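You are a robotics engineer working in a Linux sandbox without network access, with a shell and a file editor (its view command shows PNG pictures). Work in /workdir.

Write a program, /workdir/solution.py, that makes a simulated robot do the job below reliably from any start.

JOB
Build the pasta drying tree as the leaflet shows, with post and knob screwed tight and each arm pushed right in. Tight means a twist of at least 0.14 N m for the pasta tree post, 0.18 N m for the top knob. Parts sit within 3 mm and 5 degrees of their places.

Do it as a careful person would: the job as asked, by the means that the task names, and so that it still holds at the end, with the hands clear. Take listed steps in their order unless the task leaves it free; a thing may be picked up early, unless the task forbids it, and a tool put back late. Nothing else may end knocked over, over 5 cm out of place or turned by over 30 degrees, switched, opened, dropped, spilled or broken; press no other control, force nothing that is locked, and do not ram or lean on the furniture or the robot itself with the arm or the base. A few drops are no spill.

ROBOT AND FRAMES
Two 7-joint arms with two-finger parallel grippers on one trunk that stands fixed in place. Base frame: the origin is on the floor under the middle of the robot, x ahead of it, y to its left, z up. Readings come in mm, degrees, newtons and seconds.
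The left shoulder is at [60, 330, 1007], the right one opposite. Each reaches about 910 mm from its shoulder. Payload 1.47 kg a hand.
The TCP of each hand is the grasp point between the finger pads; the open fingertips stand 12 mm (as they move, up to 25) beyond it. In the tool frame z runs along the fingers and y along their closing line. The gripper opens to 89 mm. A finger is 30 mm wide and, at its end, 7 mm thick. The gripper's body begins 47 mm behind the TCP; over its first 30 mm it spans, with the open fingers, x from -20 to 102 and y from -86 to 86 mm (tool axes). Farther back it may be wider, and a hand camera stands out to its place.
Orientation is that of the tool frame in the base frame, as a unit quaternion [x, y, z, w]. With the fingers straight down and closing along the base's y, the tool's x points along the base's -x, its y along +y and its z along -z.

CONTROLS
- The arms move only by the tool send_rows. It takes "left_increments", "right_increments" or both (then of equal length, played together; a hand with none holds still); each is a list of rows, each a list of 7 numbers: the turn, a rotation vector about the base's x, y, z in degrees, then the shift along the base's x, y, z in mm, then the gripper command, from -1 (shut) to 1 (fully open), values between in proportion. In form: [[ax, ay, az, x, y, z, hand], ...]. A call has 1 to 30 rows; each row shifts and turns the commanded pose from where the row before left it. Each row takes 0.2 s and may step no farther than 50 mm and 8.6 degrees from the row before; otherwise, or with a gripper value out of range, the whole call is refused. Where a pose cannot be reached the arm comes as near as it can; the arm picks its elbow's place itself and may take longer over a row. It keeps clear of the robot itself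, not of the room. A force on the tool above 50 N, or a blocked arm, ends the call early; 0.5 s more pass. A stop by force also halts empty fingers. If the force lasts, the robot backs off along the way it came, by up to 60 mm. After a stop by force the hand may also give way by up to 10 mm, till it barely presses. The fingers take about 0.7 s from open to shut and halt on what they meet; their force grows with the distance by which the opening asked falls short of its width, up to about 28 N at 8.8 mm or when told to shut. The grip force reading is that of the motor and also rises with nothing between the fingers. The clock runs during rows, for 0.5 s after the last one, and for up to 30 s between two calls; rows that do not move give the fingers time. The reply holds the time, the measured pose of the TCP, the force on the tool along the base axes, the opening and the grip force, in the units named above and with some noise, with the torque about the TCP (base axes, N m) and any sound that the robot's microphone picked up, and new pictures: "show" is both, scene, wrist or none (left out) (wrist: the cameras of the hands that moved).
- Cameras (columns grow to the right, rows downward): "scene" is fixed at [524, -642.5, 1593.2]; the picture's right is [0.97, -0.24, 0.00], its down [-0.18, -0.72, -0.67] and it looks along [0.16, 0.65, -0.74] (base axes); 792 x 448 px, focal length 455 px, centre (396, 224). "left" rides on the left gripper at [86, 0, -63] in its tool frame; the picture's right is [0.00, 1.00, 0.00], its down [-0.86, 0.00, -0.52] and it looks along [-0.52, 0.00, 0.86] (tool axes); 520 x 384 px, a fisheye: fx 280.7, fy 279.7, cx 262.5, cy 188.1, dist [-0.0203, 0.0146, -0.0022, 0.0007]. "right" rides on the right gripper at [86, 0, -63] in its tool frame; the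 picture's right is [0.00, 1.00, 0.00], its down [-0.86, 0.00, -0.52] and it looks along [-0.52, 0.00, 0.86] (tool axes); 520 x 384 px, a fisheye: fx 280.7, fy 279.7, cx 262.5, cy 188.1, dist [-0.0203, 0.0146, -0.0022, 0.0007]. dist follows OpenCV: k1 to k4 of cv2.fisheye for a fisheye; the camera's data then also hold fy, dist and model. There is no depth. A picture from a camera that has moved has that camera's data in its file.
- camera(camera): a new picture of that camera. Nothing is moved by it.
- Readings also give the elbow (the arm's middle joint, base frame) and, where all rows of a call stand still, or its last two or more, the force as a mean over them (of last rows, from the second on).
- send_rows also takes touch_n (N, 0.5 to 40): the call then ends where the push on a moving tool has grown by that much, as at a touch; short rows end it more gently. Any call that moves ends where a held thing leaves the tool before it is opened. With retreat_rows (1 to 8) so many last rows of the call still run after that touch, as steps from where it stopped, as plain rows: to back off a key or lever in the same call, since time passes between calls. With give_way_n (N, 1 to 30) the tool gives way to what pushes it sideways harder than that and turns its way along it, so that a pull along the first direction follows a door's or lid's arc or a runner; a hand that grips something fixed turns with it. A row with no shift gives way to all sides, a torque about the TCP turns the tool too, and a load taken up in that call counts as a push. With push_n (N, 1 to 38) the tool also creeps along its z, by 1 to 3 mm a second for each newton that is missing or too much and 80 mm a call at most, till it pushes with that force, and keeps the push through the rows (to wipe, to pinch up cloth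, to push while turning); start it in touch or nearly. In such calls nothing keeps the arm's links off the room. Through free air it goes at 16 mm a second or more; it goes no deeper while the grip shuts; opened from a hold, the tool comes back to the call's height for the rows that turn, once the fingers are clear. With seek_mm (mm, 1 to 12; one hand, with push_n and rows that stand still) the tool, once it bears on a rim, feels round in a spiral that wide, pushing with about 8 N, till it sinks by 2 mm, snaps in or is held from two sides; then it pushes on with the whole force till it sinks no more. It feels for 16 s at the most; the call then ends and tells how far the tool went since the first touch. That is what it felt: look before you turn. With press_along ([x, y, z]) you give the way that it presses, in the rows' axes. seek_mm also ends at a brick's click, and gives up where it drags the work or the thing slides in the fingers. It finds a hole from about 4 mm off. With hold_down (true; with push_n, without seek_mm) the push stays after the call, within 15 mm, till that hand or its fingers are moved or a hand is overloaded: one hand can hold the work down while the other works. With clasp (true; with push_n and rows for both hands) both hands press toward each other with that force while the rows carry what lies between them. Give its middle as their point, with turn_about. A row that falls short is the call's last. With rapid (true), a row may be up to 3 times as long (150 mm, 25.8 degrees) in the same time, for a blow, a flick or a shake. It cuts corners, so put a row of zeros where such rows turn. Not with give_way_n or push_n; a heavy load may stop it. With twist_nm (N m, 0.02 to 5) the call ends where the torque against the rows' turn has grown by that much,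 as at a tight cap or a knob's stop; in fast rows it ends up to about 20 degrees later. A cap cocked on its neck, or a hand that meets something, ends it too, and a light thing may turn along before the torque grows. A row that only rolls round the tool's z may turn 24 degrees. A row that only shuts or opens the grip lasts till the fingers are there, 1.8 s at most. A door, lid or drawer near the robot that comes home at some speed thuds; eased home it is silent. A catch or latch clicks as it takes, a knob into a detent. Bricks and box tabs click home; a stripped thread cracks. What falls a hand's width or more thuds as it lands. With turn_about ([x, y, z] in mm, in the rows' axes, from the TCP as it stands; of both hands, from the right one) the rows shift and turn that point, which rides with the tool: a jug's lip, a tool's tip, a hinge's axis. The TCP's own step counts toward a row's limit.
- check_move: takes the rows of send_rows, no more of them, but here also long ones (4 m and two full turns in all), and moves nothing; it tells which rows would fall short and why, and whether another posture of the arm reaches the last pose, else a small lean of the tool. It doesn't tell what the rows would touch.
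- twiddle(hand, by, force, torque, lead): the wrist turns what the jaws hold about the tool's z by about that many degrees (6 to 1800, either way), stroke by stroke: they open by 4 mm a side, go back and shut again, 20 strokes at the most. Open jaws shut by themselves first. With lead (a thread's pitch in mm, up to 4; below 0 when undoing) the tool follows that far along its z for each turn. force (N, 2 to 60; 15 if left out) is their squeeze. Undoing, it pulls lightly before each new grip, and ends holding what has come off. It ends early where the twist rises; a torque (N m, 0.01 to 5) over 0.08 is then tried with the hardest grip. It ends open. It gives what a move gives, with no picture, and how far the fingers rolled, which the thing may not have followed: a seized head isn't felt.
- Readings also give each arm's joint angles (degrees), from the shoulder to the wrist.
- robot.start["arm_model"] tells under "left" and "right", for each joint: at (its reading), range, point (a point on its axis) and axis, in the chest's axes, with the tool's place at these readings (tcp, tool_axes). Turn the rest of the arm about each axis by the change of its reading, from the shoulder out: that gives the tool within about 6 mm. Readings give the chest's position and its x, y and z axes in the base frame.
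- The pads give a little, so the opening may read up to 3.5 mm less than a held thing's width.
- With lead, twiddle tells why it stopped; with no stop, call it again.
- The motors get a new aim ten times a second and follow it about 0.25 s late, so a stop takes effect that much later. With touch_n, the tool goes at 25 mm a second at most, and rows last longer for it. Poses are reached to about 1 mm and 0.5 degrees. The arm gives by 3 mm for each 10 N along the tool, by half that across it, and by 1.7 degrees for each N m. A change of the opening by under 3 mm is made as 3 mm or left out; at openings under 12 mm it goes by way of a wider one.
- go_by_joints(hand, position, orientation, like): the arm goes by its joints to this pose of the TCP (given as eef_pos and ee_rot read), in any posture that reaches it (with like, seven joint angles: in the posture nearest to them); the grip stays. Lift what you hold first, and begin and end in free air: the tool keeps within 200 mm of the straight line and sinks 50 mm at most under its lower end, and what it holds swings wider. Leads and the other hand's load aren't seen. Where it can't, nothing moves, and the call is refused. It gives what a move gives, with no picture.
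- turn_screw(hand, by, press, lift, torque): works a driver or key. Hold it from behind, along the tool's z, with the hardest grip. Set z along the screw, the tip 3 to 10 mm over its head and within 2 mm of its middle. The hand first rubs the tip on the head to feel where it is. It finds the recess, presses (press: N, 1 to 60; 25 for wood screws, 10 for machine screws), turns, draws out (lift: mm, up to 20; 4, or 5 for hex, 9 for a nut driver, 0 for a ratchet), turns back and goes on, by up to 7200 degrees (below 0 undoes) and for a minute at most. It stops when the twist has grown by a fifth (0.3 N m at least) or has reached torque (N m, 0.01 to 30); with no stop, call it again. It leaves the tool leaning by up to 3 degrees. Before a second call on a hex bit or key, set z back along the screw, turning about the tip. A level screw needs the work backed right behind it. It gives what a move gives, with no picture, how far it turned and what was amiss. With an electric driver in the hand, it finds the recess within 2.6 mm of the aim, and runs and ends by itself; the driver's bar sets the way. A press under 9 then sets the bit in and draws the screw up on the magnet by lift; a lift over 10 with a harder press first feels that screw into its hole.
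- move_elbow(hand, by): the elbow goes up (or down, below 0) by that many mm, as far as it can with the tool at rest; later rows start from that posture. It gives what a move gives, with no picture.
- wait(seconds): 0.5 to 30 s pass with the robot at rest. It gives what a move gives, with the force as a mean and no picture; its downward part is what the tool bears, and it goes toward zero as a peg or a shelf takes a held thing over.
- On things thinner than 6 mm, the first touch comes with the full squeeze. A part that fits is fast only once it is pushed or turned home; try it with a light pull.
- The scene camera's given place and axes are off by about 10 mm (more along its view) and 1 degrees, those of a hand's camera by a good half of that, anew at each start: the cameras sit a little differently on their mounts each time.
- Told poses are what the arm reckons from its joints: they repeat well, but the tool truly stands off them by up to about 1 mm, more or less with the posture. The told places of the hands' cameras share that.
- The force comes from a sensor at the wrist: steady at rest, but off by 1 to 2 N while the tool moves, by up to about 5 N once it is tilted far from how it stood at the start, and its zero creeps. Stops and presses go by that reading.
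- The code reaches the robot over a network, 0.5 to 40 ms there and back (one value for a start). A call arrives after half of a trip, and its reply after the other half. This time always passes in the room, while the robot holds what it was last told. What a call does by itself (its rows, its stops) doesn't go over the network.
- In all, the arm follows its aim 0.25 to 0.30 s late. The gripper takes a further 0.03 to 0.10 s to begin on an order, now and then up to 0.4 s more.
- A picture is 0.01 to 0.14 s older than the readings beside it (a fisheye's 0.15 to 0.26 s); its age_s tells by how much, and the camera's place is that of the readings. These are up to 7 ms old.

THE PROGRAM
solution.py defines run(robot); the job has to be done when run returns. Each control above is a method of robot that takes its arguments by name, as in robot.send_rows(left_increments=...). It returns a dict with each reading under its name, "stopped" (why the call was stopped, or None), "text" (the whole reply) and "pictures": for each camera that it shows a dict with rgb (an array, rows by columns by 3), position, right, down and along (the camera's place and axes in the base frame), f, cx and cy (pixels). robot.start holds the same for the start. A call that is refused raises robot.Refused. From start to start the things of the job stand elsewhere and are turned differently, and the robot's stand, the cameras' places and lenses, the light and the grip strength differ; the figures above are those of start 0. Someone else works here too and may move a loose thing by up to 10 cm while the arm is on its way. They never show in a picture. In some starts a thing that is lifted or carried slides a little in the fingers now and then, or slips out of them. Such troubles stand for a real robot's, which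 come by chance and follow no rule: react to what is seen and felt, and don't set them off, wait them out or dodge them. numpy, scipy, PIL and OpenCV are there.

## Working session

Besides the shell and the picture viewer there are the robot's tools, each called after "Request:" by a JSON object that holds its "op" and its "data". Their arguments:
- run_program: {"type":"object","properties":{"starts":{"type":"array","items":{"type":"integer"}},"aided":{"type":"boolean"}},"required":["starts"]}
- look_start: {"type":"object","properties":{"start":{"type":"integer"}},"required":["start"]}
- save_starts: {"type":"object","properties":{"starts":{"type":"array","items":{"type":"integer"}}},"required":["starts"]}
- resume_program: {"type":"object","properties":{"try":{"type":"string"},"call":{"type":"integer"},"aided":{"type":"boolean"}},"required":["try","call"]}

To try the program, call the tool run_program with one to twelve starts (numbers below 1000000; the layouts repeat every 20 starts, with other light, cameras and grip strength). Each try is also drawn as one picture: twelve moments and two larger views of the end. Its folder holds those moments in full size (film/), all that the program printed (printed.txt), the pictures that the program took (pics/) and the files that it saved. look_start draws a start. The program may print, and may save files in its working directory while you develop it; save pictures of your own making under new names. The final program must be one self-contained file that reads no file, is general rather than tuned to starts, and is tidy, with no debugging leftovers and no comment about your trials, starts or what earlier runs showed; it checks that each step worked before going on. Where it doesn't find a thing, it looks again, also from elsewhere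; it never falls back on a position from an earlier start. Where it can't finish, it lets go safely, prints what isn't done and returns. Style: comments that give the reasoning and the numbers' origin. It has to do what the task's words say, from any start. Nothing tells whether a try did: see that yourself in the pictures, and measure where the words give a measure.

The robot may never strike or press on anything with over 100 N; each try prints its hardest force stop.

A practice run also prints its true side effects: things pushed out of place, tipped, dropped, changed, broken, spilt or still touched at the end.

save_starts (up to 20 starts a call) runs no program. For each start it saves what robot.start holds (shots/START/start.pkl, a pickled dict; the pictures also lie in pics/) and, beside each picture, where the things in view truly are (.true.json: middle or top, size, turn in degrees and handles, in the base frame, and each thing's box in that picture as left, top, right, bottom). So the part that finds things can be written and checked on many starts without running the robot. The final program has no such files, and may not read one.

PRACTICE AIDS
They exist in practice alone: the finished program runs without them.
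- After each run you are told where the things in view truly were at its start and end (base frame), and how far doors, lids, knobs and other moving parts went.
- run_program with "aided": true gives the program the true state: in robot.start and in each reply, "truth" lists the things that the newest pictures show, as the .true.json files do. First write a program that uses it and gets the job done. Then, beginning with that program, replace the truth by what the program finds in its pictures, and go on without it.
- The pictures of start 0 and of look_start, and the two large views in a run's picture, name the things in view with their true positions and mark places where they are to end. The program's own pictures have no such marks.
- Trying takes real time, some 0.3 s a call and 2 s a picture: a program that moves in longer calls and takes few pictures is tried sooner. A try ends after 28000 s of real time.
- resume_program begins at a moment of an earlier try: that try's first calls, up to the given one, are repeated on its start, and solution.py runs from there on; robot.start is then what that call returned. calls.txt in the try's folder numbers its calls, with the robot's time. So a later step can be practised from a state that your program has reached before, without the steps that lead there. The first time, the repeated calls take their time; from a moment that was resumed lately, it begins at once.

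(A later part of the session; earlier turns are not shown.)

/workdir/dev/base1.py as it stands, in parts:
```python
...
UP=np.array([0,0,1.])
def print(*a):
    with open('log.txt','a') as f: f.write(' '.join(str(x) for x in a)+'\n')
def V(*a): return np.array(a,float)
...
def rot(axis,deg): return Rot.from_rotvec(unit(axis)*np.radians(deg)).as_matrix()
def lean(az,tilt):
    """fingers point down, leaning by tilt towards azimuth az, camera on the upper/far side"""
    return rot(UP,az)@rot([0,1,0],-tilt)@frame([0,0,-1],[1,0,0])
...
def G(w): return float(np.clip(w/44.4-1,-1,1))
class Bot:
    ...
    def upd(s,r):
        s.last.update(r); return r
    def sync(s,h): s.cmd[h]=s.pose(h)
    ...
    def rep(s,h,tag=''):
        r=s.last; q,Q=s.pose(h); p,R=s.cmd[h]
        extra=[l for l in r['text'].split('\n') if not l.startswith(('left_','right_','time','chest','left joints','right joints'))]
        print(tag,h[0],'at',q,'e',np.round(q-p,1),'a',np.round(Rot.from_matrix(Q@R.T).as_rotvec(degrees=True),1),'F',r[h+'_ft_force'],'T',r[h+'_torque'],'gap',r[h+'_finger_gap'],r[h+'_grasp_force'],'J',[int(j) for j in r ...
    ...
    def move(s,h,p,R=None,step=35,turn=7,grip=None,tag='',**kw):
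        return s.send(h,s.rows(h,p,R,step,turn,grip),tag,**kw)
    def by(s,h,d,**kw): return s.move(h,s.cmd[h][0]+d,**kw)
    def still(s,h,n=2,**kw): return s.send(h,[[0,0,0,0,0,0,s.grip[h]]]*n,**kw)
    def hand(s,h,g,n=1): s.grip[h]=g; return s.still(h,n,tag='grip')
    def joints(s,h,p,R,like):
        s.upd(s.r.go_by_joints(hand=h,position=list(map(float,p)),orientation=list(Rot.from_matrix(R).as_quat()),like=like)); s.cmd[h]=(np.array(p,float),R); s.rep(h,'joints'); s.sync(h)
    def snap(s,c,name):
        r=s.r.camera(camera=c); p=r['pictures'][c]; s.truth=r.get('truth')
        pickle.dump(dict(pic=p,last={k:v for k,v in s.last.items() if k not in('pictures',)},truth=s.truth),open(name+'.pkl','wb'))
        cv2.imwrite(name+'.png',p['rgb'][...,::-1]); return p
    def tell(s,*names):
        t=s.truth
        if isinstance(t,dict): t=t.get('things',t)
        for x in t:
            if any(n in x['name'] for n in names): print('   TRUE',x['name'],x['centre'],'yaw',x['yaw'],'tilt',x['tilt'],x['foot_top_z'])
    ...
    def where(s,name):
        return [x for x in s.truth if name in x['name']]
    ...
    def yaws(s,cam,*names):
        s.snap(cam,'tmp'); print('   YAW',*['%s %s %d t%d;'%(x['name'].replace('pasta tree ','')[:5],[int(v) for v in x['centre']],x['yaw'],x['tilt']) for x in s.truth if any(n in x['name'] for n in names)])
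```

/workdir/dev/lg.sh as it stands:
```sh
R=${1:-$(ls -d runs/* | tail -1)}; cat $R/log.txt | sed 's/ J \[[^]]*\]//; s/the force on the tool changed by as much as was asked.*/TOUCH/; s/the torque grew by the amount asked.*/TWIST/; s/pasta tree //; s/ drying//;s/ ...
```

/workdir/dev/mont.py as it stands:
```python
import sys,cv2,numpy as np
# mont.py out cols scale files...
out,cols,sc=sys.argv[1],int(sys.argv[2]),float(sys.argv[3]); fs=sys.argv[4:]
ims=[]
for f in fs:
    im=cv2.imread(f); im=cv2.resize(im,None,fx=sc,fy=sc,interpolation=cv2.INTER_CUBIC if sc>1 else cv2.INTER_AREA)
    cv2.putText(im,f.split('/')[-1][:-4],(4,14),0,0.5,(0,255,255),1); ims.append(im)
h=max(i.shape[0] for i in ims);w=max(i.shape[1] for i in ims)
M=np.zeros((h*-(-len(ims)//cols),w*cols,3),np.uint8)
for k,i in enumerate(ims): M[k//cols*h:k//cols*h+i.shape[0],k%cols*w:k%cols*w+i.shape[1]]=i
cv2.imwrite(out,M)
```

View /workdir/start0/pics/000_scene.png

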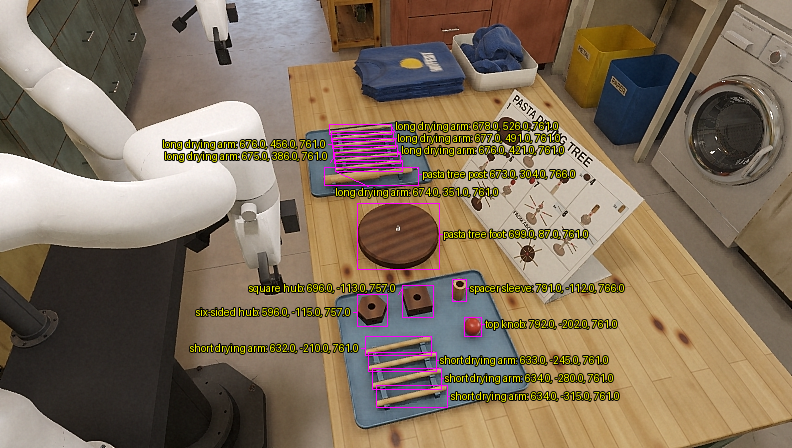

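```bash
cd /workdir && ls v | tail -30; ls runs/009_start0 runs/010_start0; tail -5 runs/009_start0/calls.txt | cut -c1-300; cat runs/010_start0/printed.txt | cut -c1-400 | tail -30
```

```text
a.png
b.png
m0.png
m1.png
m2.png
m3.png
runs/009_start0:
a2.pkl
a2.png
a3.pkl
a3.png
calls.txt
film
film.png
log.txt
pics
printed.txt
s0.pkl
s0.png
solution.py
t0.pkl
t0.png

runs/010_start0:
calls.txt
film
film.png
log.txt
pics
printed.txt
solution.py
tmp.pkl
tmp.png
369 573.1 s send_rows
370 574.1 s send_rows
371 574.1 s camera
372 574.2 s camera
373 575.1 s send_rows
```

```bash
cd /workdir && python3 -c "
import json
d=json.load(open('shots/0/pics/000_scene.true.json')) if __import__('os').path.exists('shots/0/pics/000_scene.true.json') else None
print(d)
"; ls shots/0 shots/0/pics; cat dev/e8.py
```

```text
{'time_s': 0.0, 'things': [{'name': 'pasta tree foot', 'centre': [699.0, 87.0, 761.0], 'size': [200.0, 200.0, 42.0], 'yaw': -164.0, 'tilt': 0, 'foot_top_z': [740.0, 782.0], 'box': [357, 203, 439, 269]}, {'name': 'six-sided hub', 'centre': [596.0, -115.0, 757.0], 'size': [56.0, 65.0, 26.0], 'yaw': -89.0, 'tilt': 0, 'foot_top_z': [744.0, 770.0], 'box': [357, 294, 387, 326]}, {'name': 'long drying arm', 'centre': [678.0, 526.0, 761.0], 'size': [190.0, 10.0, 10.0], 'yaw': -1.0, 'tilt': 10, 'foot_top_z': [755.0, 767.0], 'box': [329, 124, 391, 134]}, {'name': 'long drying arm', 'centre': [677.0, 491.0, 761.0], 'size': [190.0, 10.0, 10.0], 'yaw': -1.0, 'tilt': 10, 'foot_top_z': [755.0, 767.0], 'box': [331, 131, 393, 141]}, {'name': 'long drying arm', 'centre': [676.0, 456.0, 761.0], 'size': [190.0, 10.0, 10.0], 'yaw': -1.0, 'tilt': 10, 'foot_top_z': [755.0, 767.0], 'box': [332, 138, 395, 148]}, {'name': 'long drying arm', 'centre': [676.0, 421.0, 761.0], 'size': [190.0, 10.0,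 10.0], 'yaw': -1.0, 'tilt': 10, 'foot_top_z': [755.0, 767.0], 'box': [333, 145, 397, 156]}, {'name': 'long drying arm', 'centre': [675.0, 386.0, 761.0], 'size': [190.0, 10.0, 10.0], 'yaw': -1.0, 'tilt': 10, 'foot_top_z': [755.0, 767.0], 'box': [334, 152, 400, 163]}, {'name': 'long drying arm', 'centre': [674.0, 351.0, 761.0], 'size': [190.0, 10.0, 10.0], 'yaw': -1.0, 'tilt': 10, 'foot_top_z': [755.0, 767.0], 'box': [335, 160, 402, 171]}, {'name': 'square hub', 'centre': [696.0, -113.0, 757.0], 'size': [54.0, 54.0, 26.0], 'yaw': -89.0, 'tilt': 0, 'foot_top_z': [744.0, 770.0], 'box': [402, 285, 433, 317]}, {'name': 'short drying arm', 'centre': [632.0, -210.0, 761.0], 'size': [135.0, 10.0, 10.0], 'yaw': 1.0, 'tilt': 11, 'foot_top_z': [755.0, 767.0], 'box': [365, 336, 431, 355]}, {'name': 'short drying arm', 'centre': [633.0, -245.0, 761.0], 'size': [135.0, 10.0, 10.0], 'yaw': 1.0, 'tilt': 11, 'foot_top_z': [755.0, 767.0], 'box': [368, 352, 436, 371]}, {'name': 'short drying arm', 'centre': [634.0, -280.0, 761.0], 'size': [135.0, 10.0, 10.0], 'yaw': 1.0, 'tilt': 11, 'foot_top_z': [755.0, 767.0], 'box': [372, 368, 441, 389]}, {'name': 'short drying arm', 'centre': [634.0, -315.0, 761.0], 'size': [135.0, 10.0, 10.0], 'yaw': 1.0, 'tilt': 11, 'foot_top_z': [755.0, 767.0], 'box': [376, 385, 447, 407]}, {'name': 'spacer sleeve', 'centre': [791.0, -112.0, 766.0], 'size': [28.0, 27.0, 45.0], 'yaw': -89.0, 'tilt': 0, 'foot_top_z': [744.0, 789.0], 'box': [452, 279, 466, 301]}, {'name': 'pasta tree post', 'centre': [673.0, 304.0, 766.0], 'size': [26.0, 26.0, 260.0], 'yaw': -91.0, 'tilt': 90, 'foot_top_z': [752.0, 780.0], 'box': [324, 167, 418, 185]}, {'name': 'top knob', 'centre': [792.0, -202.0, 761.0], 'size': [34.0, 32.0, 34.0], 'yaw': -89.0, 'tilt': 0, 'foot_top_z': [744.0, 778.0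], 'box': [464, 317, 481, 336]}]}
shots/0:
pics
start.pkl

shots/0/pics:
000_left.json
000_left.png
000_left.true.json
000_right.json
000_right.png
000_right.true.json
000_scene.json
000_scene.png
000_scene.true.json
def run(robot):
    b=Bot(robot); L,Rt='left','right'; b.grip[Rt]=G(60); b.grip[L]=G(60)
    c=V(696,76.3,0)
    b.move(L,[620,260,900],lean(-50,35),grip=-1)
    p=c+rot(UP,130)@V(70,0,0)
    b.move(L,p+V(0,0,820)); b.move(L,p+V(0,0,800),step=5)
    for i in range(8): b.by(L,V(0,0,-3)); b.still(L,2,tag='  rest')
    b.move(Rt,c+V(0,0,1100),lean(31+45,30),grip=G(46))
    z=1035+14
    for i in range(16):
        b.move(Rt,c+V(0,0,z),lean(31+45,30)) if i%4==0 else None
        r=b.stroke(Rt,c,-90,-1,twist_nm=0.15)
        if r['stopped']:
            b.still(Rt,3); b.snap(Rt,'a2'); b.tell('knob','hub','post','foot'); break
        b.stroke(Rt,c,90,G(46)); z-=0.25
        if i%4==0: b.snap(Rt,'a3'); b.tell('knob','hub')
    for i in range(8):
        b.swing(Rt,c,-2); b.snap(Rt,'a2'); b.tell('knob','hub','post','foot')
    b.hand(Rt,G(60)); b.by(Rt,V(0,0,50)); b.snap(Rt,'t0'); b.tell('knob','hub','post','foot'); b.snap('scene','s0'); b.still(Rt)
```

View /workdir/runs/010_start0/film.png

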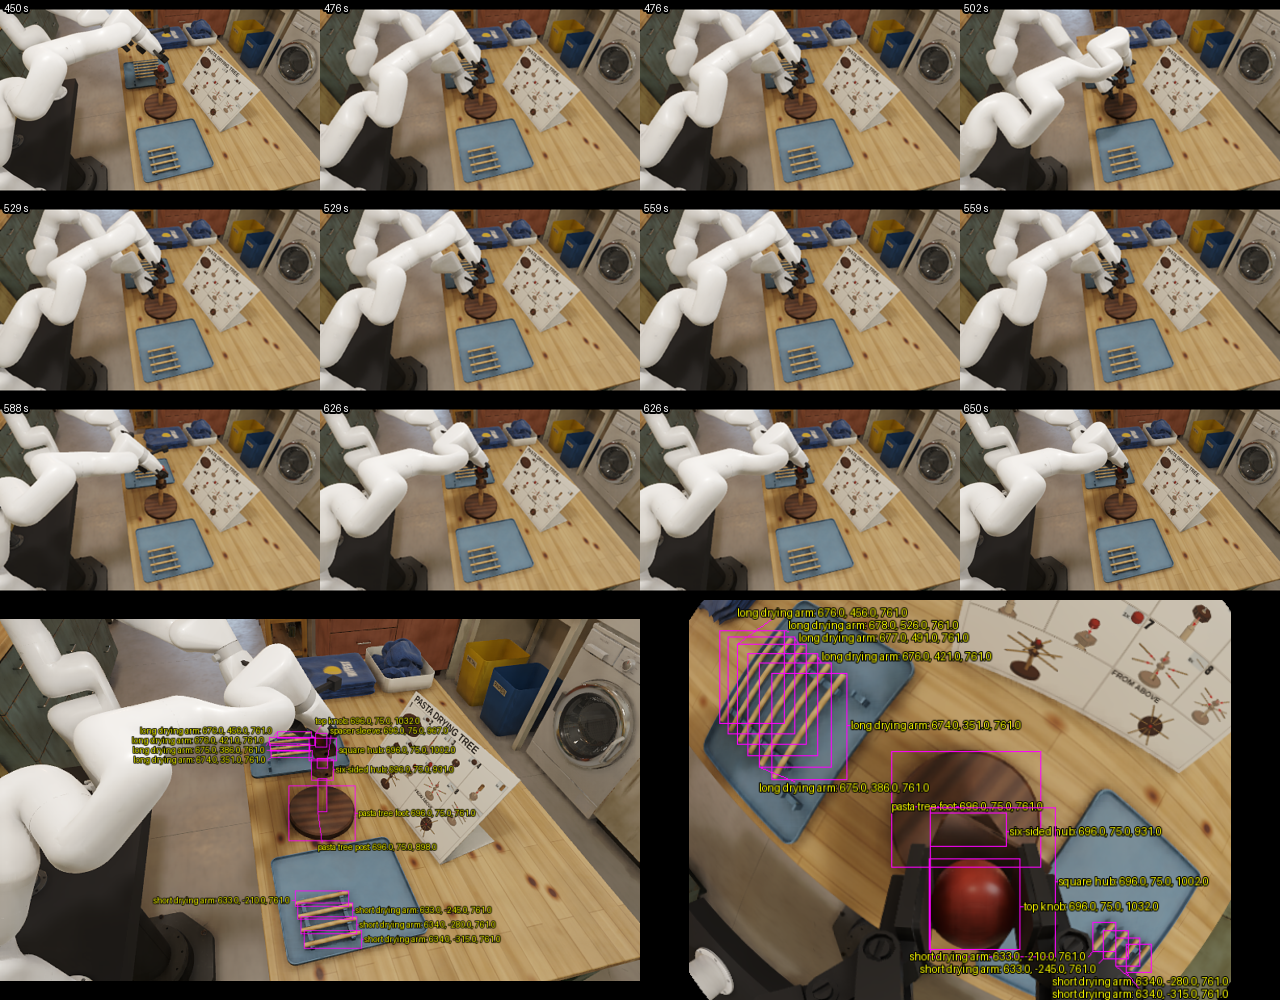

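View /workdir/runs/009_start0/t0.png

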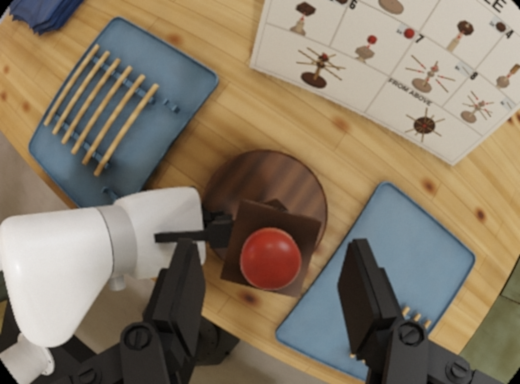

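```bash
cd /workdir && cat > dev/e10.py <<'EOF'
def run(robot):
    b=Bot(robot); L,Rt='left','right'; b.grip[Rt]=G(60); b.grip[L]=-1
    c=V(696,76,0); A=('knob','hub','post','foot')
    b.by(L,V(-30,30,60)); b.sync(L); b.move(L,[560,300,1000]); b.yaws(Rt,*A)
    b.move(Rt,[560,-100,1130],lean(20,40),grip=G(76))
    b.joints(L,[640,351,900],lean(-1,40),[0,0,0,110,0,70,0])
    b.move(L,[674,351,830],lean(-1,40),grip=G(24)); b.snap(L,'p0'); b.tell('long')
    b.move(L,[674,351,773],step=12,touch_n=6); b.snap(L,'p1'); b.hand(L,-1); b.still(L); b.snap(L,'p2'); b.tell('long')
    b.by(L,V(0,0,60),step=15); b.snap(L,'p3'); b.tell('long')
    az=108; u=rot(UP,az)@V(1,0,0)
    b.move(L,[660,280,943]); b.move(L,c+u*(28+95+25)+V(0,0,943),lean(az-180,40)); b.still(L); b.snap(L,'q0'); b.tell('long','hub')
    b.move(L,c+u*(28+95+5)+V(0,0,943),step=8); b.still(L); b.snap(L,'q1'); b.tell('long','hub')
    for i in range(22):
        b.by(L,-u*1.5); r=b.still(L,3,tag=' rest')
        if i%3==2: b.snap(L,'q%d'%(2+i//3)); b.tell('hub'); print('   ROD',[ (x['centre'],x['yaw'],x['tilt'],x['foot_top_z']) for x in b.where('long') if x['centre'][2]>800])
        if np.linalg.norm(r['left_ft_force'][:2])>7: break
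    b.snap(L,'r0'); b.tell('long','hub','foot'); b.snap('scene','s0'); b.still(L)
EOF
cat dev/base1.py dev/e10.py > solution.py
```

```text
(no output)
```

Request:
{"op": "resume_program", "data": {"try": "runs/009_start0", "call": 373, "aided": true}}

```text
start 0: the program ran to its end; ended at 641 s after 75 calls; force stops 0; side effects: pasta long is still touched; picture: runs/011_start0/film.png
truly, at the start (base frame, mm): pasta tree foot middle [699.0, 87.0, 761.0], turned -164.0 degrees; six-sided hub middle [596.0, -115.0, 757.0], turned -89.0 degrees; long drying arm middle [678.0, 526.0, 761.0], turned -1.0 degrees; long drying arm middle [677.0, 491.0, 761.0], turned -1.0 degrees; long drying arm middle [676.0, 456.0, 761.0], turned -1.0 degrees; long drying arm middle [676.0, 421.0, 761.0], turned -1.0 degrees; long drying arm middle [675.0, 386.0, 761.0], turned -1.0 degrees; long drying arm middle [674.0, 351.0, 761.0], turned -1.0 degrees; square hub middle [696.0, -113.0, 757.0], turned -89.0 degrees; short drying arm middle [632.0, -210.0, 761.0], turned 1.0 degrees; short drying arm middle [633.0, -245.0, 761.0], turned 1.0 degrees; short drying arm middle [634.0, -280.0, 761.0], turned 1.0 degrees; short drying arm middle [634.0, -315.0, 761.0], turned 1.0 degrees; spacer sleeve middle [791.0, -112.0, 766.0], turned -89.0 degrees; pasta tree post middle [673.0, 304.0, 766.0], turned -91.0 degrees; top knob middle [792.0, -202.0, 761.0], turned -89.0 degrees
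truly, at the end (base frame, mm): pasta tree foot middle [697.0, 75.0, 763.0], turned -179.0 degrees; six-sided hub middle [698.0, 72.0, 933.0], turned -72.0 degrees; long drying arm middle [678.0, 526.0, 761.0], turned -1.0 degrees; long drying arm middle [677.0, 491.0, 761.0], turned -1.0 degrees; long drying arm middle [676.0, 456.0, 761.0], turned -1.0 degrees; long drying arm middle [676.0, 422.0, 761.0], turned -1.0 degrees; long drying arm middle [675.0, 387.0, 761.0], turned -1.0 degrees; long drying arm middle [666.0, 173.0, 932.0], turned -72.0 degrees; square hub middle [699.0, 70.0, 1004.0], turned -71.0 degrees; short drying arm middle [633.0, -210.0, 761.0], turned 1.0 degrees; short drying arm middle [633.0, -245.0, 761.0], turned 1.0 degrees; short drying arm middle [634.0, -280.0, 761.0], turned 1.0 degrees; short drying arm middle [634.0, -315.0, 761.0], turned 1.0 degrees; spacer sleeve middle [699.0, 71.0, 968.0], turned -86.0 degrees; pasta tree post middle [698.0, 73.0, 900.0], turned -125.0 degrees; top knob middle [699.0, 70.0, 1034.0], turned -144.0 degrees
```

```bash
cd /workdir && bash dev/lg.sh | grep -v "TRUE long arm \[67" | grep -v '^ l at' | cut -c1-220; cd runs/011_start0; python3 ../../dev/mont.py ../../v/a.png 3 1 p0.png p2.png p3.png q0.png q1.png r0.png
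```

```text
   YAW foot [696, 76, 761] -179 t0; six-s [696, 75, 931] -72 t0; squar [696, 76, 1002] -70 t0; post [696, 76, 898] -125 t0; top k [696, 76, 1032] -143 t0;
 r at [ 560.4  -99.9 1130.4] e [0.4 0.1 0.4] a [0.2 0.  0.3] F [0.3, 0, 0.5] T [0, 0.08, -0.01] gap 75.6 0.1 t 580.8
joints l at [640.6 350.8 900. ] e [ 0.6 -0.2  0. ] a [ 0.   0.  -0.1] F [0.1, -1.3, -0.1] T [0.13, 0.01, 0.14] gap 0.0 22.6 t 585.0
grip l at [674.1 351.2 773.2] e [0.1 0.2 0.2] a [ 0.   0.  -0.1] F [0, -1.7, 0] T [0.06, -0.02, 0.04] gap 9.6 28.1 t 590.0
   TRUE six-sided hub [696, 75, 931] yaw -72.0 tilt 0 [918, 944]
   TRUE long arm [649, 218, 930] yaw -72.0 tilt 12 [924, 936]
   TRUE square hub [696, 76, 1002] yaw -70.0 tilt 0 [989, 1015]
   TRUE six-sided hub [696, 75, 931] yaw -72.0 tilt 0 [918, 944]
   TRUE long arm [655, 199, 930] yaw -72.0 tilt 12 [924, 937]
   TRUE square hub [696, 76, 1002] yaw -70.0 tilt 0 [989, 1015]
 rest l at [656.4 197.1 943.2] e [-0.5  0.8  0.2] a [0.1 0.1 0.2] F [0.4, -1, -0.1] T [0.07, 0.03, 0] gap 9.6 27.7 t 601.4
 rest l at [657.2 196.  942.9] e [-0.2  1.1 -0.1] a [0.1 0.1 0.2] F [0.2, -0.7, -0.2] T [0.02, 0.01, 0.02] gap 9.6 27.9 t 603.3
 rest l at [656.9 194.9 943.1] e [-0.9  1.4  0.1] a [0.1 0.1 0.2] F [0, -1.2, 0.1] T [0.11, 0.01, 0.05] gap 9.6 27.2 t 605.1
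   TRUE six-sided hub [696, 75, 931] yaw -72.0 tilt 0 [918, 944]
   TRUE square hub [696, 76, 1002] yaw -70.0 tilt 0 [989, 1015]
   ROD [([656, 195, 930], -72, 12, [924, 936])]
 rest l at [657.6 192.7 943.1] e [-0.7  0.7  0.1] a [0.1 0.1 0.2] F [-0.1, -1.2, -0.1] T [0.08, -0.01, 0.06] gap 9.6 27.2 t 606.9
 rest l at [658.  191.5 943. ] e [-0.8  0.9  0. ] a [0.1 0.1 0.2] F [0.4, -1.2, -0.3] T [0.06, 0.03, 0.02] gap 9.6 27.6 t 608.8
 rest l at [659.1 190.5 943.2] e [-0.1  1.3  0.2] a [-0.   0.   0.2] F [0.5, -0.9, 0.3] T [0.04, 0.03, 0.03] gap 9.6 27.9 t 610.6
   TRUE six-sided hub [696, 75, 931] yaw -72.0 tilt 0 [918, 944]
   TRUE square hub [696, 76, 1002] yaw -70.0 tilt 0 [989, 1015]
   ROD [([659, 191, 930], -72, 12, [924, 936])]
 rest l at [659.2 190.  943.4] e [-0.5  2.3  0.4] a [-0.   0.1  0.3] F [0, 1.4, 1.7] T [-0.01, 0.01, 0.05] gap 9.6 27.9 t 612.5
 rest l at [659.1 189.6 943.8] e [-1.1  3.3  0.8] a [-0.   0.1  0.3] F [-1.2, 3, 1.3] T [0.02, 0.02, -0.01] gap 9.6 28.2 t 614.3
 rest l at [659.9 189.9 943.5] e [-0.7  5.   0.5] a [-0.1  0.1  0.3] F [-2.7, 4.3, 1.9] T [-0.03, -0.02, -0.05] gap 9.6 27.6 t 616.1
   TRUE six-sided hub [697, 75, 931] yaw -72.0 tilt 0 [918, 944]
   TRUE square hub [697, 75, 1002] yaw -71.0 tilt 0 [989, 1015]
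   ROD [([659, 190, 931], -72, 12, [925, 937])]
 rest l at [660.8 184.3 943.1] e [-0.3  0.8  0.1] a [-0.1 -0.   0.3] F [0.9, -1.4, 0.4] T [0, -0.03, 0.1] gap 9.6 28.2 t 618.0
 rest l at [661.3 183.2 943.2] e [-0.2  1.2  0.2] a [-0.   0.   0.2] F [0.1, -1.1, 0.3] T [0.07, 0, 0.04] gap 9.6 28.0 t 619.8
 rest l at [661.4 182.4 943.3] e [-0.6  1.8  0.3] a [-0.   0.1  0.3] F [0.9, -0.3, 0] T [0.03, 0.03, 0.04] gap 9.6 27.6 t 621.6
   TRUE six-sided hub [697, 76, 931] yaw -72.0 tilt 0 [918, 944]
   TRUE square hub [697, 76, 1002] yaw -71.0 tilt 0 [989, 1015]
   ROD [([661, 183, 930], -72, 12, [924, 937])]
 rest l at [662.3 180.7 943.4] e [-0.2  1.5  0.4] a [-0.   0.   0.2] F [0.3, -1.1, 0.3] T [0.09, 0.03, 0.01] gap 9.6 28.3 t 623.5
 rest l at [663.  178.5 943.3] e [0.1 0.7 0.3] a [-0.   0.1  0.2] F [0.2, -1.1, 0.2] T [0.07, 0.02, 0.02] gap 9.6 27.8 t 625.3
 rest l at [662.9 177.7 943.4] e [-0.5  1.4  0.4] a [0.1 0.1 0.3] F [0.9, -0.6, 0] T [0.1, 0.01, 0.09] gap 9.6 27.6 t 627.1
   TRUE six-sided hub [697, 76, 931] yaw -72.0 tilt 0 [918, 944]
   TRUE square hub [697, 76, 1002] yaw -71.0 tilt 0 [989, 1015]
   ROD [([662, 178, 930], -72, 12, [924, 937])]
 rest l at [663.7 176.5 943.3] e [-0.2  1.6  0.3] a [-0.   0.   0.2] F [0.2, -1.4, 0] T [0.09, 0.01, 0.03] gap 9.6 27.8 t 629.0
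 rest l at [664.1 175.7 943.4] e [-0.2  2.2  0.4] a [0.1 0.1 0.3] F [-0.2, 1.2, 0] T [0.12, -0.01, 0.1] gap 9.6 27.7 t 631.0
 rest l at [664.2 175.6 943.5] e [-0.6  3.5  0.5] a [0.2 0.2 0.2] F [-1.5, 2.8, 0.5] T [0.16, 0.03, 0] gap 9.6 27.4 t 632.8
   TRUE six-sided hub [697, 75, 931] yaw -72.0 tilt 0 [918, 944]
   TRUE square hub [697, 75, 1002] yaw -71.0 tilt 0 [989, 1015]
   ROD [([664, 176, 930], -72, 12, [924, 937])]
 rest l at [665.  174.9 944.1] e [-0.3  4.3  1.1] a [-0.   0.   0.2] F [-2.3, 4.2, 1.6] T [0.03, 0.04, -0.07] gap 9.6 28.4 t 634.6
 rest l at [665.1 174.2 944.5] e [-0.6  5.   1.5] a [0.  0.  0.4] F [-2.1, 4.4, 1.8] T [0.05, 0.02, -0.03] gap 9.6 27.6 t 636.5
 rest l at [666.1 172.3 944.6] e [-0.1  4.5  1.6] a [-0.   0.   0.1] F [-3.1, 4.3, 2.7] T [0.07, 0.01, -0.08] gap 9.6 27.7 t 638.3
   TRUE six-sided hub [698, 72, 933] yaw -72.0 tilt 1 [919, 946]
   TRUE square hub [699, 71, 1004] yaw -71.0 tilt 1 [990, 1017]
   ROD [([666, 173, 932], -72, 11, [924, 939])]
 rest l at [666.3 171.6 944.8] e [-0.3  5.2  1.8] a [0.  0.  0.4] F [-2.9, 5.1, 3.2] T [0.12, 0.05, -0.08] gap 9.6 27.6 t 640.1
   TRUE foot [697, 75, 763] yaw -179.0 tilt 1 [739, 786]
   TRUE six-sided hub [698, 72, 933] yaw -72.0 tilt 1 [919, 946]
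   TRUE long arm [666, 173, 932] yaw -72.0 tilt 11 [924, 939]
   TRUE square hub [699, 70, 1004] yaw -71.0 tilt 1 [990, 1017]
```

View /workdir/v/a.png

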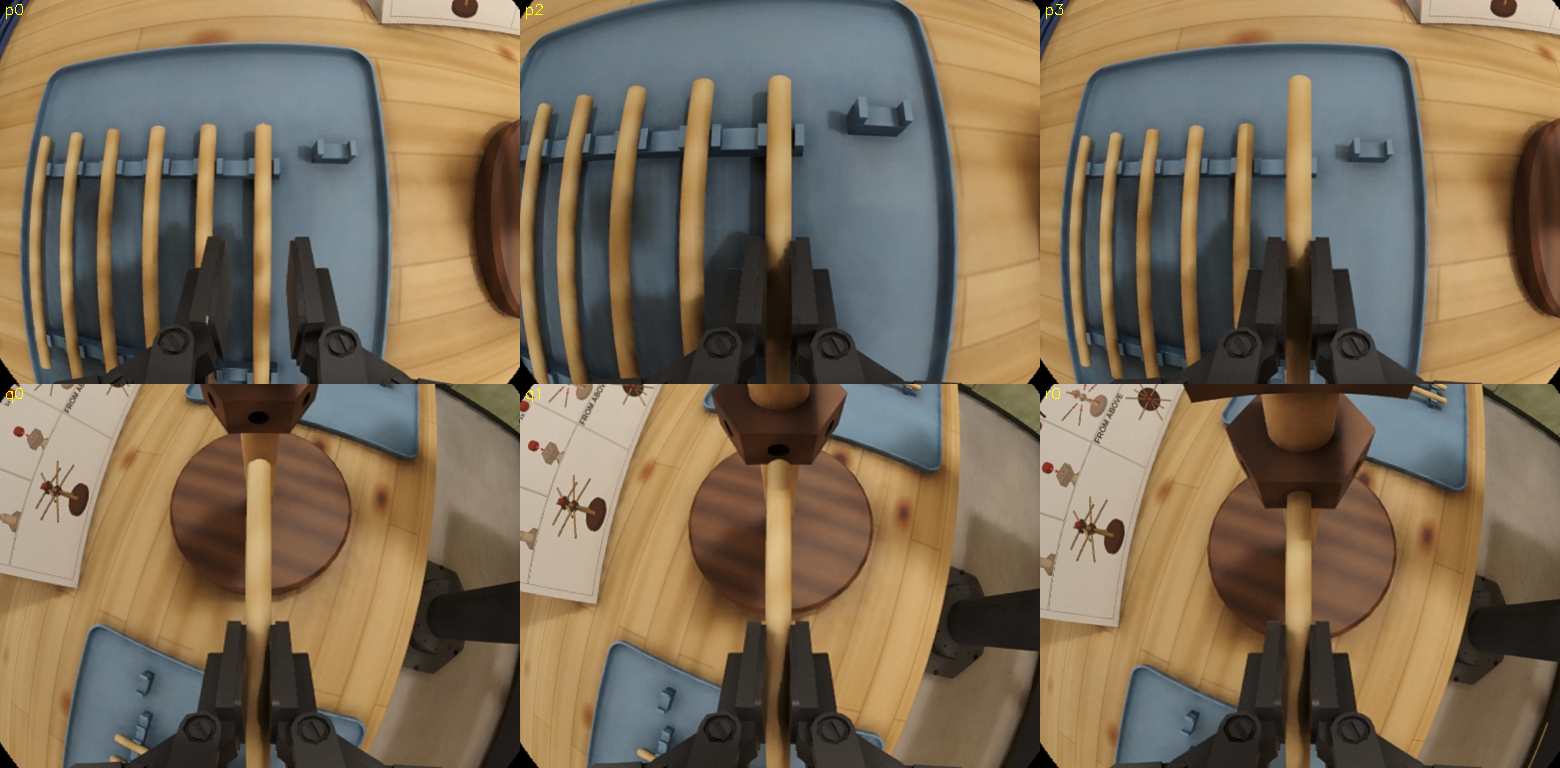

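```bash
cd /workdir && cat >> dev/base1.py <<'EOF'
    def both(s,dl,dr,n=1,tag='',**kw):
        rl=[[0,0,0,*map(float,np.asarray(dl)/n),s.grip['left']]]*n+[[0,0,0,0,0,0,s.grip['left']]]*2
        rr=[[0,0,0,*map(float,np.asarray(dr)/n),s.grip['right']]]*n+[[0,0,0,0,0,0,s.grip['right']]]*2
        r=s.upd(s.r.send_rows(left_increments=rl,right_increments=rr,**kw))
        for h,d in(('left',dl),('right',dr)):
            s.cmd[h]=(s.cmd[h][0]+d,s.cmd[h][1]); s.rep(h,tag)
        return r
    def rods(s,cam,hub='six'):
        s.snap(cam,'tmp'); hb=s.where(hub)
        c=np.array(hb[0]['centre']) if hb else np.zeros(3)
        print('   ROD hub',c,hb and (hb[0]['yaw'],hb[0]['tilt']),[ (x['centre'],'r',round(np.linalg.norm((x['centre']-c)[:2]),1),x['yaw'],x['foot_top_z']) for x in s.where('drying arm') if x['centre'][2]>800])
EOF
cat > dev/e11.py <<'EOF'
def run(robot):
    b=Bot(robot); L,Rt='left','right'; b.grip[Rt]=G(60); b.grip[L]=-1
    c=V(696,75.6,0); A=('knob','hub','post','foot')
    b.by(L,V(-30,30,60)); b.sync(L); b.move(L,[560,300,1000])
    b.move(Rt,c+V(0,0,1080),lean(20,45),grip=G(66))
    b.joints(L,[640,351,900],lean(-1,40),[0,0,0,110,0,70,0])
    b.move(L,[649,351.5,830],lean(-1,40),grip=G(24))
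    b.move(L,[649,351.5,773],step=12); b.hand(L,-1)
    b.by(L,V(0,0,60),step=15)
    az=108; u=rot(UP,az)@V(1,0,0)
    b.move(Rt,c+V(0,0,1018),step=15); b.hand(Rt,-1)
    b.move(L,[660,300,944]); b.move(L,c+u*(28+120+15)+V(0,0,944),lean(az-180,40)); b.rods(L)
    b.move(L,c+u*(28+120-15)+V(0,0,944),step=3); b.still(L); b.rods(L); b.snap(L,'q0')
    for i in range(14):
        r=b.both(-u*1.5,u*1.5); b.rods(L)
        if np.linalg.norm(r['left_ft_force'][:2])>36: break
    b.snap(L,'q1'); b.snap(Rt,'q2'); b.snap('scene','q3')
    k=i+1
    b.both(u*1.5*k,-u*1.5*k,n=5); b.rods(L)
    for i in range(12):
        r=b.both(u*1.5,-u*0.5); b.rods(L)
EOF
cat dev/base1.py dev/e11.py > solution.py
```

```text
(no output)
```

Request:
{"op": "resume_program", "data": {"try": "runs/009_start0", "call": 373, "aided": true}}

```text
start 0: the program ran to its end; ended at 631 s after 74 calls; force stops 0; side effects: pasta long is still touched; pasta short hub is still touched; picture: runs/012_start0/film.png
truly, at the start (base frame, mm): pasta tree foot middle [699.0, 87.0, 761.0], turned -164.0 degrees; six-sided hub middle [596.0, -115.0, 757.0], turned -89.0 degrees; long drying arm middle [678.0, 526.0, 761.0], turned -1.0 degrees; long drying arm middle [677.0, 491.0, 761.0], turned -1.0 degrees; long drying arm middle [676.0, 456.0, 761.0], turned -1.0 degrees; long drying arm middle [676.0, 421.0, 761.0], turned -1.0 degrees; long drying arm middle [675.0, 386.0, 761.0], turned -1.0 degrees; long drying arm middle [674.0, 351.0, 761.0], turned -1.0 degrees; square hub middle [696.0, -113.0, 757.0], turned -89.0 degrees; short drying arm middle [632.0, -210.0, 761.0], turned 1.0 degrees; short drying arm middle [633.0, -245.0, 761.0], turned 1.0 degrees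; short drying arm middle [634.0, -280.0, 761.0], turned 1.0 degrees; short drying arm middle [634.0, -315.0, 761.0], turned 1.0 degrees; spacer sleeve middle [791.0, -112.0, 766.0], turned -89.0 degrees; pasta tree post middle [673.0, 304.0, 766.0], turned -91.0 degrees; top knob middle [792.0, -202.0, 761.0], turned -89.0 degrees
truly, at the end (base frame, mm): pasta tree foot middle [700.0, 76.0, 762.0], turned -176.0 degrees; six-sided hub middle [698.0, 74.0, 932.0], turned -71.0 degrees; long drying arm middle [678.0, 526.0, 761.0], turned -1.0 degrees; long drying arm middle [677.0, 491.0, 761.0], turned -1.0 degrees; long drying arm middle [677.0, 456.0, 761.0], turned -1.0 degrees; long drying arm middle [676.0, 421.0, 761.0], turned -1.0 degrees; long drying arm middle [675.0, 386.0, 761.0], turned -1.0 degrees; long drying arm middle [657.0, 196.0, 931.0], turned -72.0 degrees; square hub middle [697.0, 73.0, 1003.0], turned -70.0 degrees; short drying arm middle [633.0, -210.0, 761.0], turned 1.0 degrees; short drying arm middle [633.0, -245.0, 761.0], turned 1.0 degrees; short drying arm middle [634.0, -280.0, 761.0], turned 1.0 degrees; short drying arm middle [634.0, -315.0, 761.0], turned 1.0 degrees; spacer sleeve middle [697.0, 74.0, 968.0], turned -85.0 degrees; pasta tree post middle [698.0, 75.0, 899.0], turned -123.0 degrees; top knob middle [697.0, 73.0, 1033.0], turned -142.0 degrees
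```

```bash
cd /workdir && bash dev/lg.sh | tail -n +8 | cut -c1-200; cd runs/012_start0; python3 ../../dev/mont.py ../../v/a.png 3 1 q0.png q1.png q2.png
```

```text
 l at [648.6 352.  832.9] e [-0.4  0.5 -0.1] a [ 0.2 -0.1 -0. ] F [-0.2, -1, -0.3] T [0.08, -0.03, 0.12] gap 9.6 28.5 t 588.9
 r at [ 696.6   75.5 1017.8] e [ 0.6 -0.1 -0.2] a [ 0.2 -0.1  0.4] F [0.6, 0, 0.4] T [-0.01, 0.1, 0.01] gap 65.7 0.1 t 590.4
grip r at [ 696.6   75.4 1017.8] e [ 0.6 -0.2 -0.2] a [ 0.3 -0.1 -0.1] F [0, 0.6, 0.6] T [0.02, 0.09, -0.17] gap 54.1 27.4 t 591.9
 l at [659.5 300.5 943.7] e [-0.5  0.5 -0.3] a [ 0.3 -0.1 -0.1] F [-0.1, -0.9, -0.1] T [0.09, -0.01, 0.1] gap 9.6 28.1 t 593.3
 l at [645.9 231.2 944.3] e [0.3 0.6 0.3] a [ 0.1 -0.2  0.2] F [0.3, -1, -0.2] T [0.07, 0.03, 0.02] gap 9.6 27.8 t 596.2
   ROD hub [696.  75. 931.] (-72, 0) [([653, 208, 931], 'r', np.float64(139.8), -72, [925, 937])]
 l at [654.6 201.6 944.2] e [-0.3 -0.5  0.2] a [ 0.2 -0.2  0.4] F [0.6, -1, 0] T [0.08, 0.04, 0.03] gap 9.6 27.1 t 598.7
 l at [654.5 201.9 944.2] e [-0.4 -0.2  0.2] a [ 0.2 -0.3  0.3] F [0.5, -1.1, -0.2] T [0.06, 0.05, -0.01] gap 9.6 27.7 t 599.6
   ROD hub [696.  75. 931.] (-72, 0) [([662, 178, 931], 'r', np.float64(108.5), -72, [925, 937])]
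 l at [655.3 200.6 944.1] e [-0.1 -0.1  0.1] a [ 0.2 -0.3  0.3] F [0.4, -1.3, -0.2] T [0.08, 0.03, 0] gap 9.6 27.3 t 600.8
 r at [ 696.5   75.8 1017.8] e [ 1.  -1.2 -0.2] a [ 0.1 -0.1 -0. ] F [0.5, -2.1, 0.6] T [-0.08, 0.06, 0.02] gap 54.1 27.9 t 600.8
   ROD hub [696.  76. 931.] (-72, 0) [([663, 177, 931], 'r', np.float64(106.3), -72, [925, 937])]
 l at [654.9 199.5 944.3] e [-0.9  0.3  0.3] a [ 0.1 -0.2  0.4] F [0.6, -0.5, 0.1] T [0.06, 0.02, 0.06] gap 9.6 27.7 t 602.0
 r at [ 696.5   76.  1017.9] e [ 1.4 -2.5 -0.1] a [ 0.  -0.3 -0.1] F [0, -3.7, 0.5] T [-0.07, 0.04, 0.02] gap 54.1 28.5 t 602.0
   ROD hub [696.  76. 931.] (-72, 0) [([663, 176, 931], 'r', np.float64(105.3), -72, [925, 937])]
 l at [655.4 199.5 944.3] e [-0.9  1.7  0.3] a [ 0.2 -0.1  0.1] F [-1.6, 2.1, 0.3] T [0.05, 0.06, -0.12] gap 9.6 28.1 t 603.1
 r at [ 696.6   75.9 1017.8] e [ 2.  -4.  -0.2] a [ 0.2 -0.2 -0.1] F [0.3, -5.4, 0.5] T [-0.01, 0.05, 0.07] gap 54.1 27.9 t 603.1
   ROD hub [696.  76. 931.] (-72, 0) [([663, 176, 931], 'r', np.float64(105.3), -72, [925, 937])]
 l at [655.9 199.7 944.3] e [-0.9  3.3  0.3] a [ 0.2 -0.   0.1] F [-2.3, 3.1, 0.6] T [0.04, 0.01, -0.08] gap 9.6 28.2 t 604.2
 r at [ 696.5   75.9 1017.8] e [ 2.4 -5.4 -0.2] a [ 0.2 -0.2 -0.1] F [0.9, -6.1, 0.5] T [0.02, 0.05, 0.06] gap 54.1 27.6 t 604.2
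   ROD hub [696.  76. 931.] (-72, 0) [([663, 176, 931], 'r', np.float64(105.3), -72, [925, 937])]
 l at [656.2 200.  944.3] e [-1.   5.   0.3] a [ 0.3 -0.1  0. ] F [-3.6, 4.8, 1.1] T [0.01, 0.02, -0.17] gap 9.6 27.8 t 605.4
 r at [ 696.5   76.1 1017.8] e [ 2.8 -6.6 -0.2] a [ 0.  -0.1 -0.2] F [1.3, -7.7, 0.6] T [0, 0.08, 0.14] gap 54.1 27.7 t 605.4
   ROD hub [696.  76. 931.] (-72, 0) [([664, 177, 931], 'r', np.float64(105.9), -72, [925, 937])]
 l at [657.  200.4 944.2] e [-0.7  6.9  0.2] a [ 0.2 -0.   0.1] F [-4.9, 7.2, 1.3] T [0.01, 0.06, -0.26] gap 9.6 28.2 t 606.5
 r at [ 697.    76.3 1018. ] e [ 3.8 -7.9  0. ] a [-0.  -0.  -0.3] F [1.8, -9.3, 1.1] T [-0.05, 0.14, 0.16] gap 54.1 27.1 t 606.5
   ROD hub [697.  76. 931.] (-72, 0) [([664, 177, 931], 'r', np.float64(106.3), -72, [925, 937])]
 l at [657.2 200.4 944. ] e [-0.9  8.3 -0. ] a [0.3 0.  0. ] F [-5.4, 8.3, 1.3] T [0.02, 0.03, -0.23] gap 9.6 28.2 t 607.6
 r at [ 697.2   76.6 1018.1] e [ 4.4 -9.   0.1] a [-0.1 -0.  -0.4] F [2.6, -10.3, 1.1] T [-0.08, 0.11, 0.19] gap 54.1 27.6 t 607.6
   ROD hub [697.  76. 931.] (-72, 0) [([664, 177, 931], 'r', np.float64(106.3), -72, [924, 937])]
 l at [658.  199.7 943.6] e [-0.6  9.  -0.4] a [0.4 0.  0.2] F [-5.9, 10, 1.3] T [0.04, 0.05, -0.24] gap 9.6 27.7 t 608.8
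 r at [ 698.1   76.4 1018.3] e [  5.8 -10.6   0.3] a [-0.2 -0.1 -0.5] F [3.4, -12, 1.1] T [-0.12, 0.09, 0.19] gap 54.1 27.5 t 608.8
   ROD hub [698.  76. 931.] (-72, 0) [([665, 177, 930], 'r', np.float64(106.3), -72, [924, 937])]
 l at [658.  199.6 943.5] e [-1.1 10.3 -0.5] a [ 0.5 -0.   0.3] F [-5.6, 11.3, 1.6] T [0.03, 0.05, -0.24] gap 9.6 28.3 t 609.9
 r at [ 698.4   76.7 1018.3] e [  6.6 -11.7   0.3] a [-0.2 -0.1 -0.5] F [3.4, -12.7, 1.2] T [-0.07, 0.03, 0.19] gap 54.1 27.9 t 609.9
   ROD hub [698.  76. 931.] (-72, 0) [([665, 177, 930], 'r', np.float64(106.3), -72, [924, 937])]
 l at [658.5 199.6 943.4] e [-1.  11.8 -0.6] a [ 0.5 -0.   0.2] F [-7.2, 12.6, 1.9] T [0.07, 0.07, -0.32] gap 9.9 27.8 t 611.0
 r at [ 698.5   76.5 1018.3] e [  7.1 -13.4   0.3] a [-0.3 -0.3 -0.8] F [5.2, -13.6, 1] T [-0.08, 0.03, 0.13] gap 54.1 27.7 t 611.0
   ROD hub [698.  76. 931.] (-72, 0) [([666, 176, 930], 'r', np.float64(105.0), -72, [924, 937])]
 l at [658.6 199.6 943.6] e [-1.4 13.2 -0.4] a [0.5 0.1 0.4] F [-7.3, 13.6, 1.2] T [0.13, 0.05, -0.3] gap 9.9 27.9 t 612.2
 r at [ 698.7   76.8 1018.3] e [  7.8 -14.5   0.3] a [-0.4 -0.3 -0.6] F [4.7, -14.5, 1.4] T [-0.13, 0, 0.19] gap 54.1 28.1 t 612.2
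   ROD hub [699.  76. 931.] (-72, 0) [([666, 176, 930], 'r', np.float64(105.3), -72, [924, 937])]
 l at [659.3 199.5 943.6] e [-1.2 14.5 -0.4] a [0.7 0.2 0.4] F [-8.9, 15.6, 1.4] T [0.2, 0.07, -0.33] gap 9.9 27.3 t 613.3
 r at [ 699.2   76.7 1018.2] e [  8.8 -16.    0.2] a [-0.4 -0.4 -0.8] F [6, -15.8, 1.4] T [-0.19, 0.03, 0.21] gap 54.1 28.1 t 613.3
   ROD hub [699.  76. 931.] (-72, 1) [([667, 176, 930], 'r', np.float64(105.0), -72, [923, 937])]
 l at [659.5 199.4 943.5] e [-1.4 15.9 -0.5] a [0.8 0.2 0.4] F [-9.6, 17.2, 1.2] T [0.15, 0.1, -0.39] gap 9.9 27.9 t 614.4
 r at [ 699.2   76.6 1018.1] e [  9.2 -17.5   0.1] a [-0.5 -0.4 -0.9] F [6.4, -16.8, 1.3] T [-0.17, 0.02, 0.21] gap 54.1 27.4 t 614.4
   ROD hub [699.  75. 931.] (-72, 1) [([667, 176, 930], 'r', np.float64(105.9), -72, [923, 937])]
 l at [660.3 199.2 943.2] e [-1.1 17.1 -0.8] a [0.8 0.3 0.4] F [-10.7, 18.6, 1] T [0.21, 0.11, -0.43] gap 9.9 27.7 t 615.6
 r at [ 700.    77.  1018.4] e [ 10.5 -18.6   0.4] a [-0.8 -0.4 -0.9] F [7.1, -18.1, 1.6] T [-0.24, 0, 0.25] gap 54.1 27.5 t 615.6
   ROD hub [700.  76. 932.] (-72, 1) [([667, 176, 930], 'r', np.float64(105.3), -72, [923, 937])]
 l at [655.3 202.7 944.4] e [0.4 0.6 0.4] a [ 0.4 -0.1  0.3] F [1, -1.2, -0.8] T [0.22, 0.03, 0.11] gap 9.6 28.2 t 617.6
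 r at [ 697.4   75.7 1018.7] e [1.4 0.1 0.7] a [ 0.1 -0.8  0.2] F [3.8, 0.3, 0.5] T [-0.12, -0.22, 0.06] gap 54.1 28.1 t 617.6
   ROD hub [698.  75. 932.] (-71, 1) [([663, 180, 931], 'r', np.float64(110.7), -71, [924, 938])]
 l at [654.7 203.8 944.1] e [0.3 0.3 0.1] a [ 0.2 -0.1  0.3] F [1.1, -1.2, -0.3] T [0.09, 0.02, 0.09] gap 9.6 28.0 t 618.7
 r at [ 697.4   75.6 1018.8] e [1.2 0.5 0.8] a [ 0.2 -0.8  0.1] F [3.9, 0.5, 0.4] T [-0.08, -0.21, 0.05] gap 54.1 27.6 t 618.7
   ROD hub [698.  75. 932.] (-71, 1) [([662, 181, 931], 'r', np.float64(111.9), -72, [924, 938])]
 l at [654.2 205.3 944.1] e [0.2 0.4 0.1] a [ 0.2 -0.1  0.1] F [0.2, -1.2, 0] T [0.11, -0.02, 0.08] gap 9.6 27.6 t 619.8
 r at [ 697.    75.4 1018.9] e [0.7 0.8 0.9] a [ 0.2 -0.7  0.2] F [4.2, 1.3, 0.2] T [-0.04, -0.23, 0.04] gap 54.1 27.9 t 619.8
   ROD hub [698.  75. 932.] (-71, 1) [([662, 182, 931], 'r', np.float64(112.9), -72, [924, 938])]
 l at [653.9 206.8 943.9] e [ 0.4  0.4 -0.1] a [ 0.2 -0.2  0.4] F [0.8, -0.9, -0.2] T [0.07, 0.01, 0.07] gap 9.6 28.1 t 621.0
 r at [ 697.2   75.2 1018.9] e [0.7 1.  0.9] a [ 0.4 -0.6  0.2] F [4, 1.4, 0.3] T [0.02, -0.2, 0.06] gap 54.1 27.4 t 621.0
   ROD hub [698.  75. 932.] (-71, 1) [([661, 184, 931], 'r', np.float64(115.1), -72, [924, 938])]
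 l at [653.4 207.9 943.8] e [ 0.4  0.1 -0.2] a [ 0.2 -0.2  0.4] F [1, -1.5, -0.4] T [0.11, -0.02, 0.13] gap 9.6 27.8 t 622.1
 r at [ 697.3   75.3 1018.8] e [0.7 1.6 0.8] a [ 0.4 -0.6  0.2] F [3.6, 1.5, 0.2] T [-0.01, -0.21, 0.06] gap 54.1 28.3 t 622.1
   ROD hub [698.  75. 932.] (-71, 1) [([661, 185, 931], 'r', np.float64(116.1), -72, [923, 938])]
 l at [652.9 209.  943.8] e [ 0.3 -0.2 -0.2] a [ 0.2 -0.1  0.1] F [0.6, -1.5, -0.1] T [0.14, 0, 0.1] gap 9.6 27.8 t 623.2
 r at [ 697.2   74.5 1019. ] e [0.4 1.3 1. ] a [ 0.5 -0.7  0.2] F [3.8, 1.7, 0.1] T [0.06, -0.24, 0.04] gap 54.1 28.0 t 623.2
   ROD hub [698.  75. 932.] (-71, 1) [([660, 186, 931], 'r', np.float64(117.3), -72, [923, 938])]
 l at [652.4 210.5 943.8] e [ 0.3 -0.2 -0.2] a [ 0.2 -0.2  0.4] F [0.9, -1.1, 0.1] T [0.07, 0.02, 0.06] gap 9.6 27.7 t 624.4
 r at [ 697.5   74.2 1018.9] e [0.6 1.5 0.9] a [ 0.5 -0.6  0.2] F [3.4, 2.2, 0.2] T [0.11, -0.12, 0.02] gap 54.1 27.4 t 624.4
   ROD hub [698.  75. 932.] (-71, 1) [([660, 188, 931], 'r', np.float64(119.2), -72, [923, 938])]
 l at [651.6 212.2 943.5] e [-0.1  0.1 -0.5] a [ 0.2 -0.1  0.1] F [0.3, -0.7, 0] T [0.07, 0.02, 0.04] gap 9.6 28.3 t 625.5
 r at [ 697.5   74.1 1018.9] e [0.4 1.8 0.9] a [ 0.6 -0.6  0.3] F [3.3, 2.1, 0.4] T [0.09, -0.01, 0] gap 54.1 28.0 t 625.5
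   ROD hub [698.  75. 932.] (-71, 1) [([659, 189, 930], 'r', np.float64(120.5), -72, [923, 938])]
 l at [651.2 213.4 944.5] e [ 0.  -0.1  0.5] a [ 0.2 -0.1  0.1] F [0.7, -1.4, 0] T [0.13, 0.06, -0.01] gap 9.6 28.5 t 626.6
 r at [ 697.6   74.1 1018.9] e [0.4 2.3 0.9] a [ 0.5 -0.4  0.3] F [2.9, 2.3, 0.9] T [-0.01, 0.14, 0.03] gap 54.1 27.5 t 626.6
   ROD hub [698.  75. 932.] (-71, 1) [([658, 190, 931], 'r', np.float64(121.8), -72, [924, 938])]
 l at [650.3 214.9 944. ] e [-0.4 -0.  -0. ] a [ 0.3 -0.2  0.2] F [0.3, -1.3, 0] T [0.11, 0.03, 0.02] gap 9.6 28.3 t 627.8
 r at [ 697.5   74.1 1019. ] e [0.1 2.8 1. ] a [ 0.5 -0.3  0.3] F [2.8, 1.9, 0.8] T [-0.08, 0.17, 0.02] gap 54.1 27.9 t 627.8
   ROD hub [698.  74. 932.] (-71, 1) [([658, 192, 931], 'r', np.float64(124.6), -72, [924, 938])]
 l at [649.6 216.2 944. ] e [-0.7 -0.2 -0. ] a [ 0.2 -0.1  0.1] F [0.3, -1.6, -0.1] T [0.14, 0.02, 0.03] gap 9.6 27.9 t 628.9
 r at [ 697.    73.6 1019.1] e [-0.5  2.8  1.1] a [ 0.5 -0.4  0.3] F [2.7, 2.4, 0.2] T [0.01, 0.02, 0.01] gap 54.1 27.6 t 628.9
   ROD hub [698.  74. 932.] (-71, 1) [([657, 193, 931], 'r', np.float64(125.9), -72, [924, 938])]
 l at [649.2 217.8 943.9] e [-0.6  0.  -0.1] a [ 0.2 -0.1  0.1] F [0.1, -1.5, -0.1] T [0.12, 0, 0.04] gap 9.6 27.6 t 630.0
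 r at [ 697.2   73.4 1019.1] e [-0.5  3.   1.1] a [ 0.6 -0.3  0.3] F [3.2, 3.3, 0.2] T [0.2, -0.16, -0.01] gap 54.1 27.7 t 630.0
   ROD hub [698.  74. 932.] (-71, 1) [([656, 195, 931], 'r', np.float64(128.1), -72, [923, 938])]
 l at [649.5 218.8 943.8] e [ 0.2 -0.4 -0.2] a [ 0.2 -0.1  0.1] F [0.3, -1.3, 0] T [0.11, 0.02, 0.02] gap 9.6 27.4 t 631.2
 r at [ 697.3   73.2 1019.1] e [-0.6  3.3  1.1] a [ 0.6 -0.3  0.3] F [2.5, 3.1, 1.8] T [0.04, 0.15, -0.03] gap 54.1 27.6 t 631.2
   ROD hub [698.  74. 932.] (-71, 1) [([657, 196, 931], 'r', np.float64(128.7), -72, [923, 938])]
```

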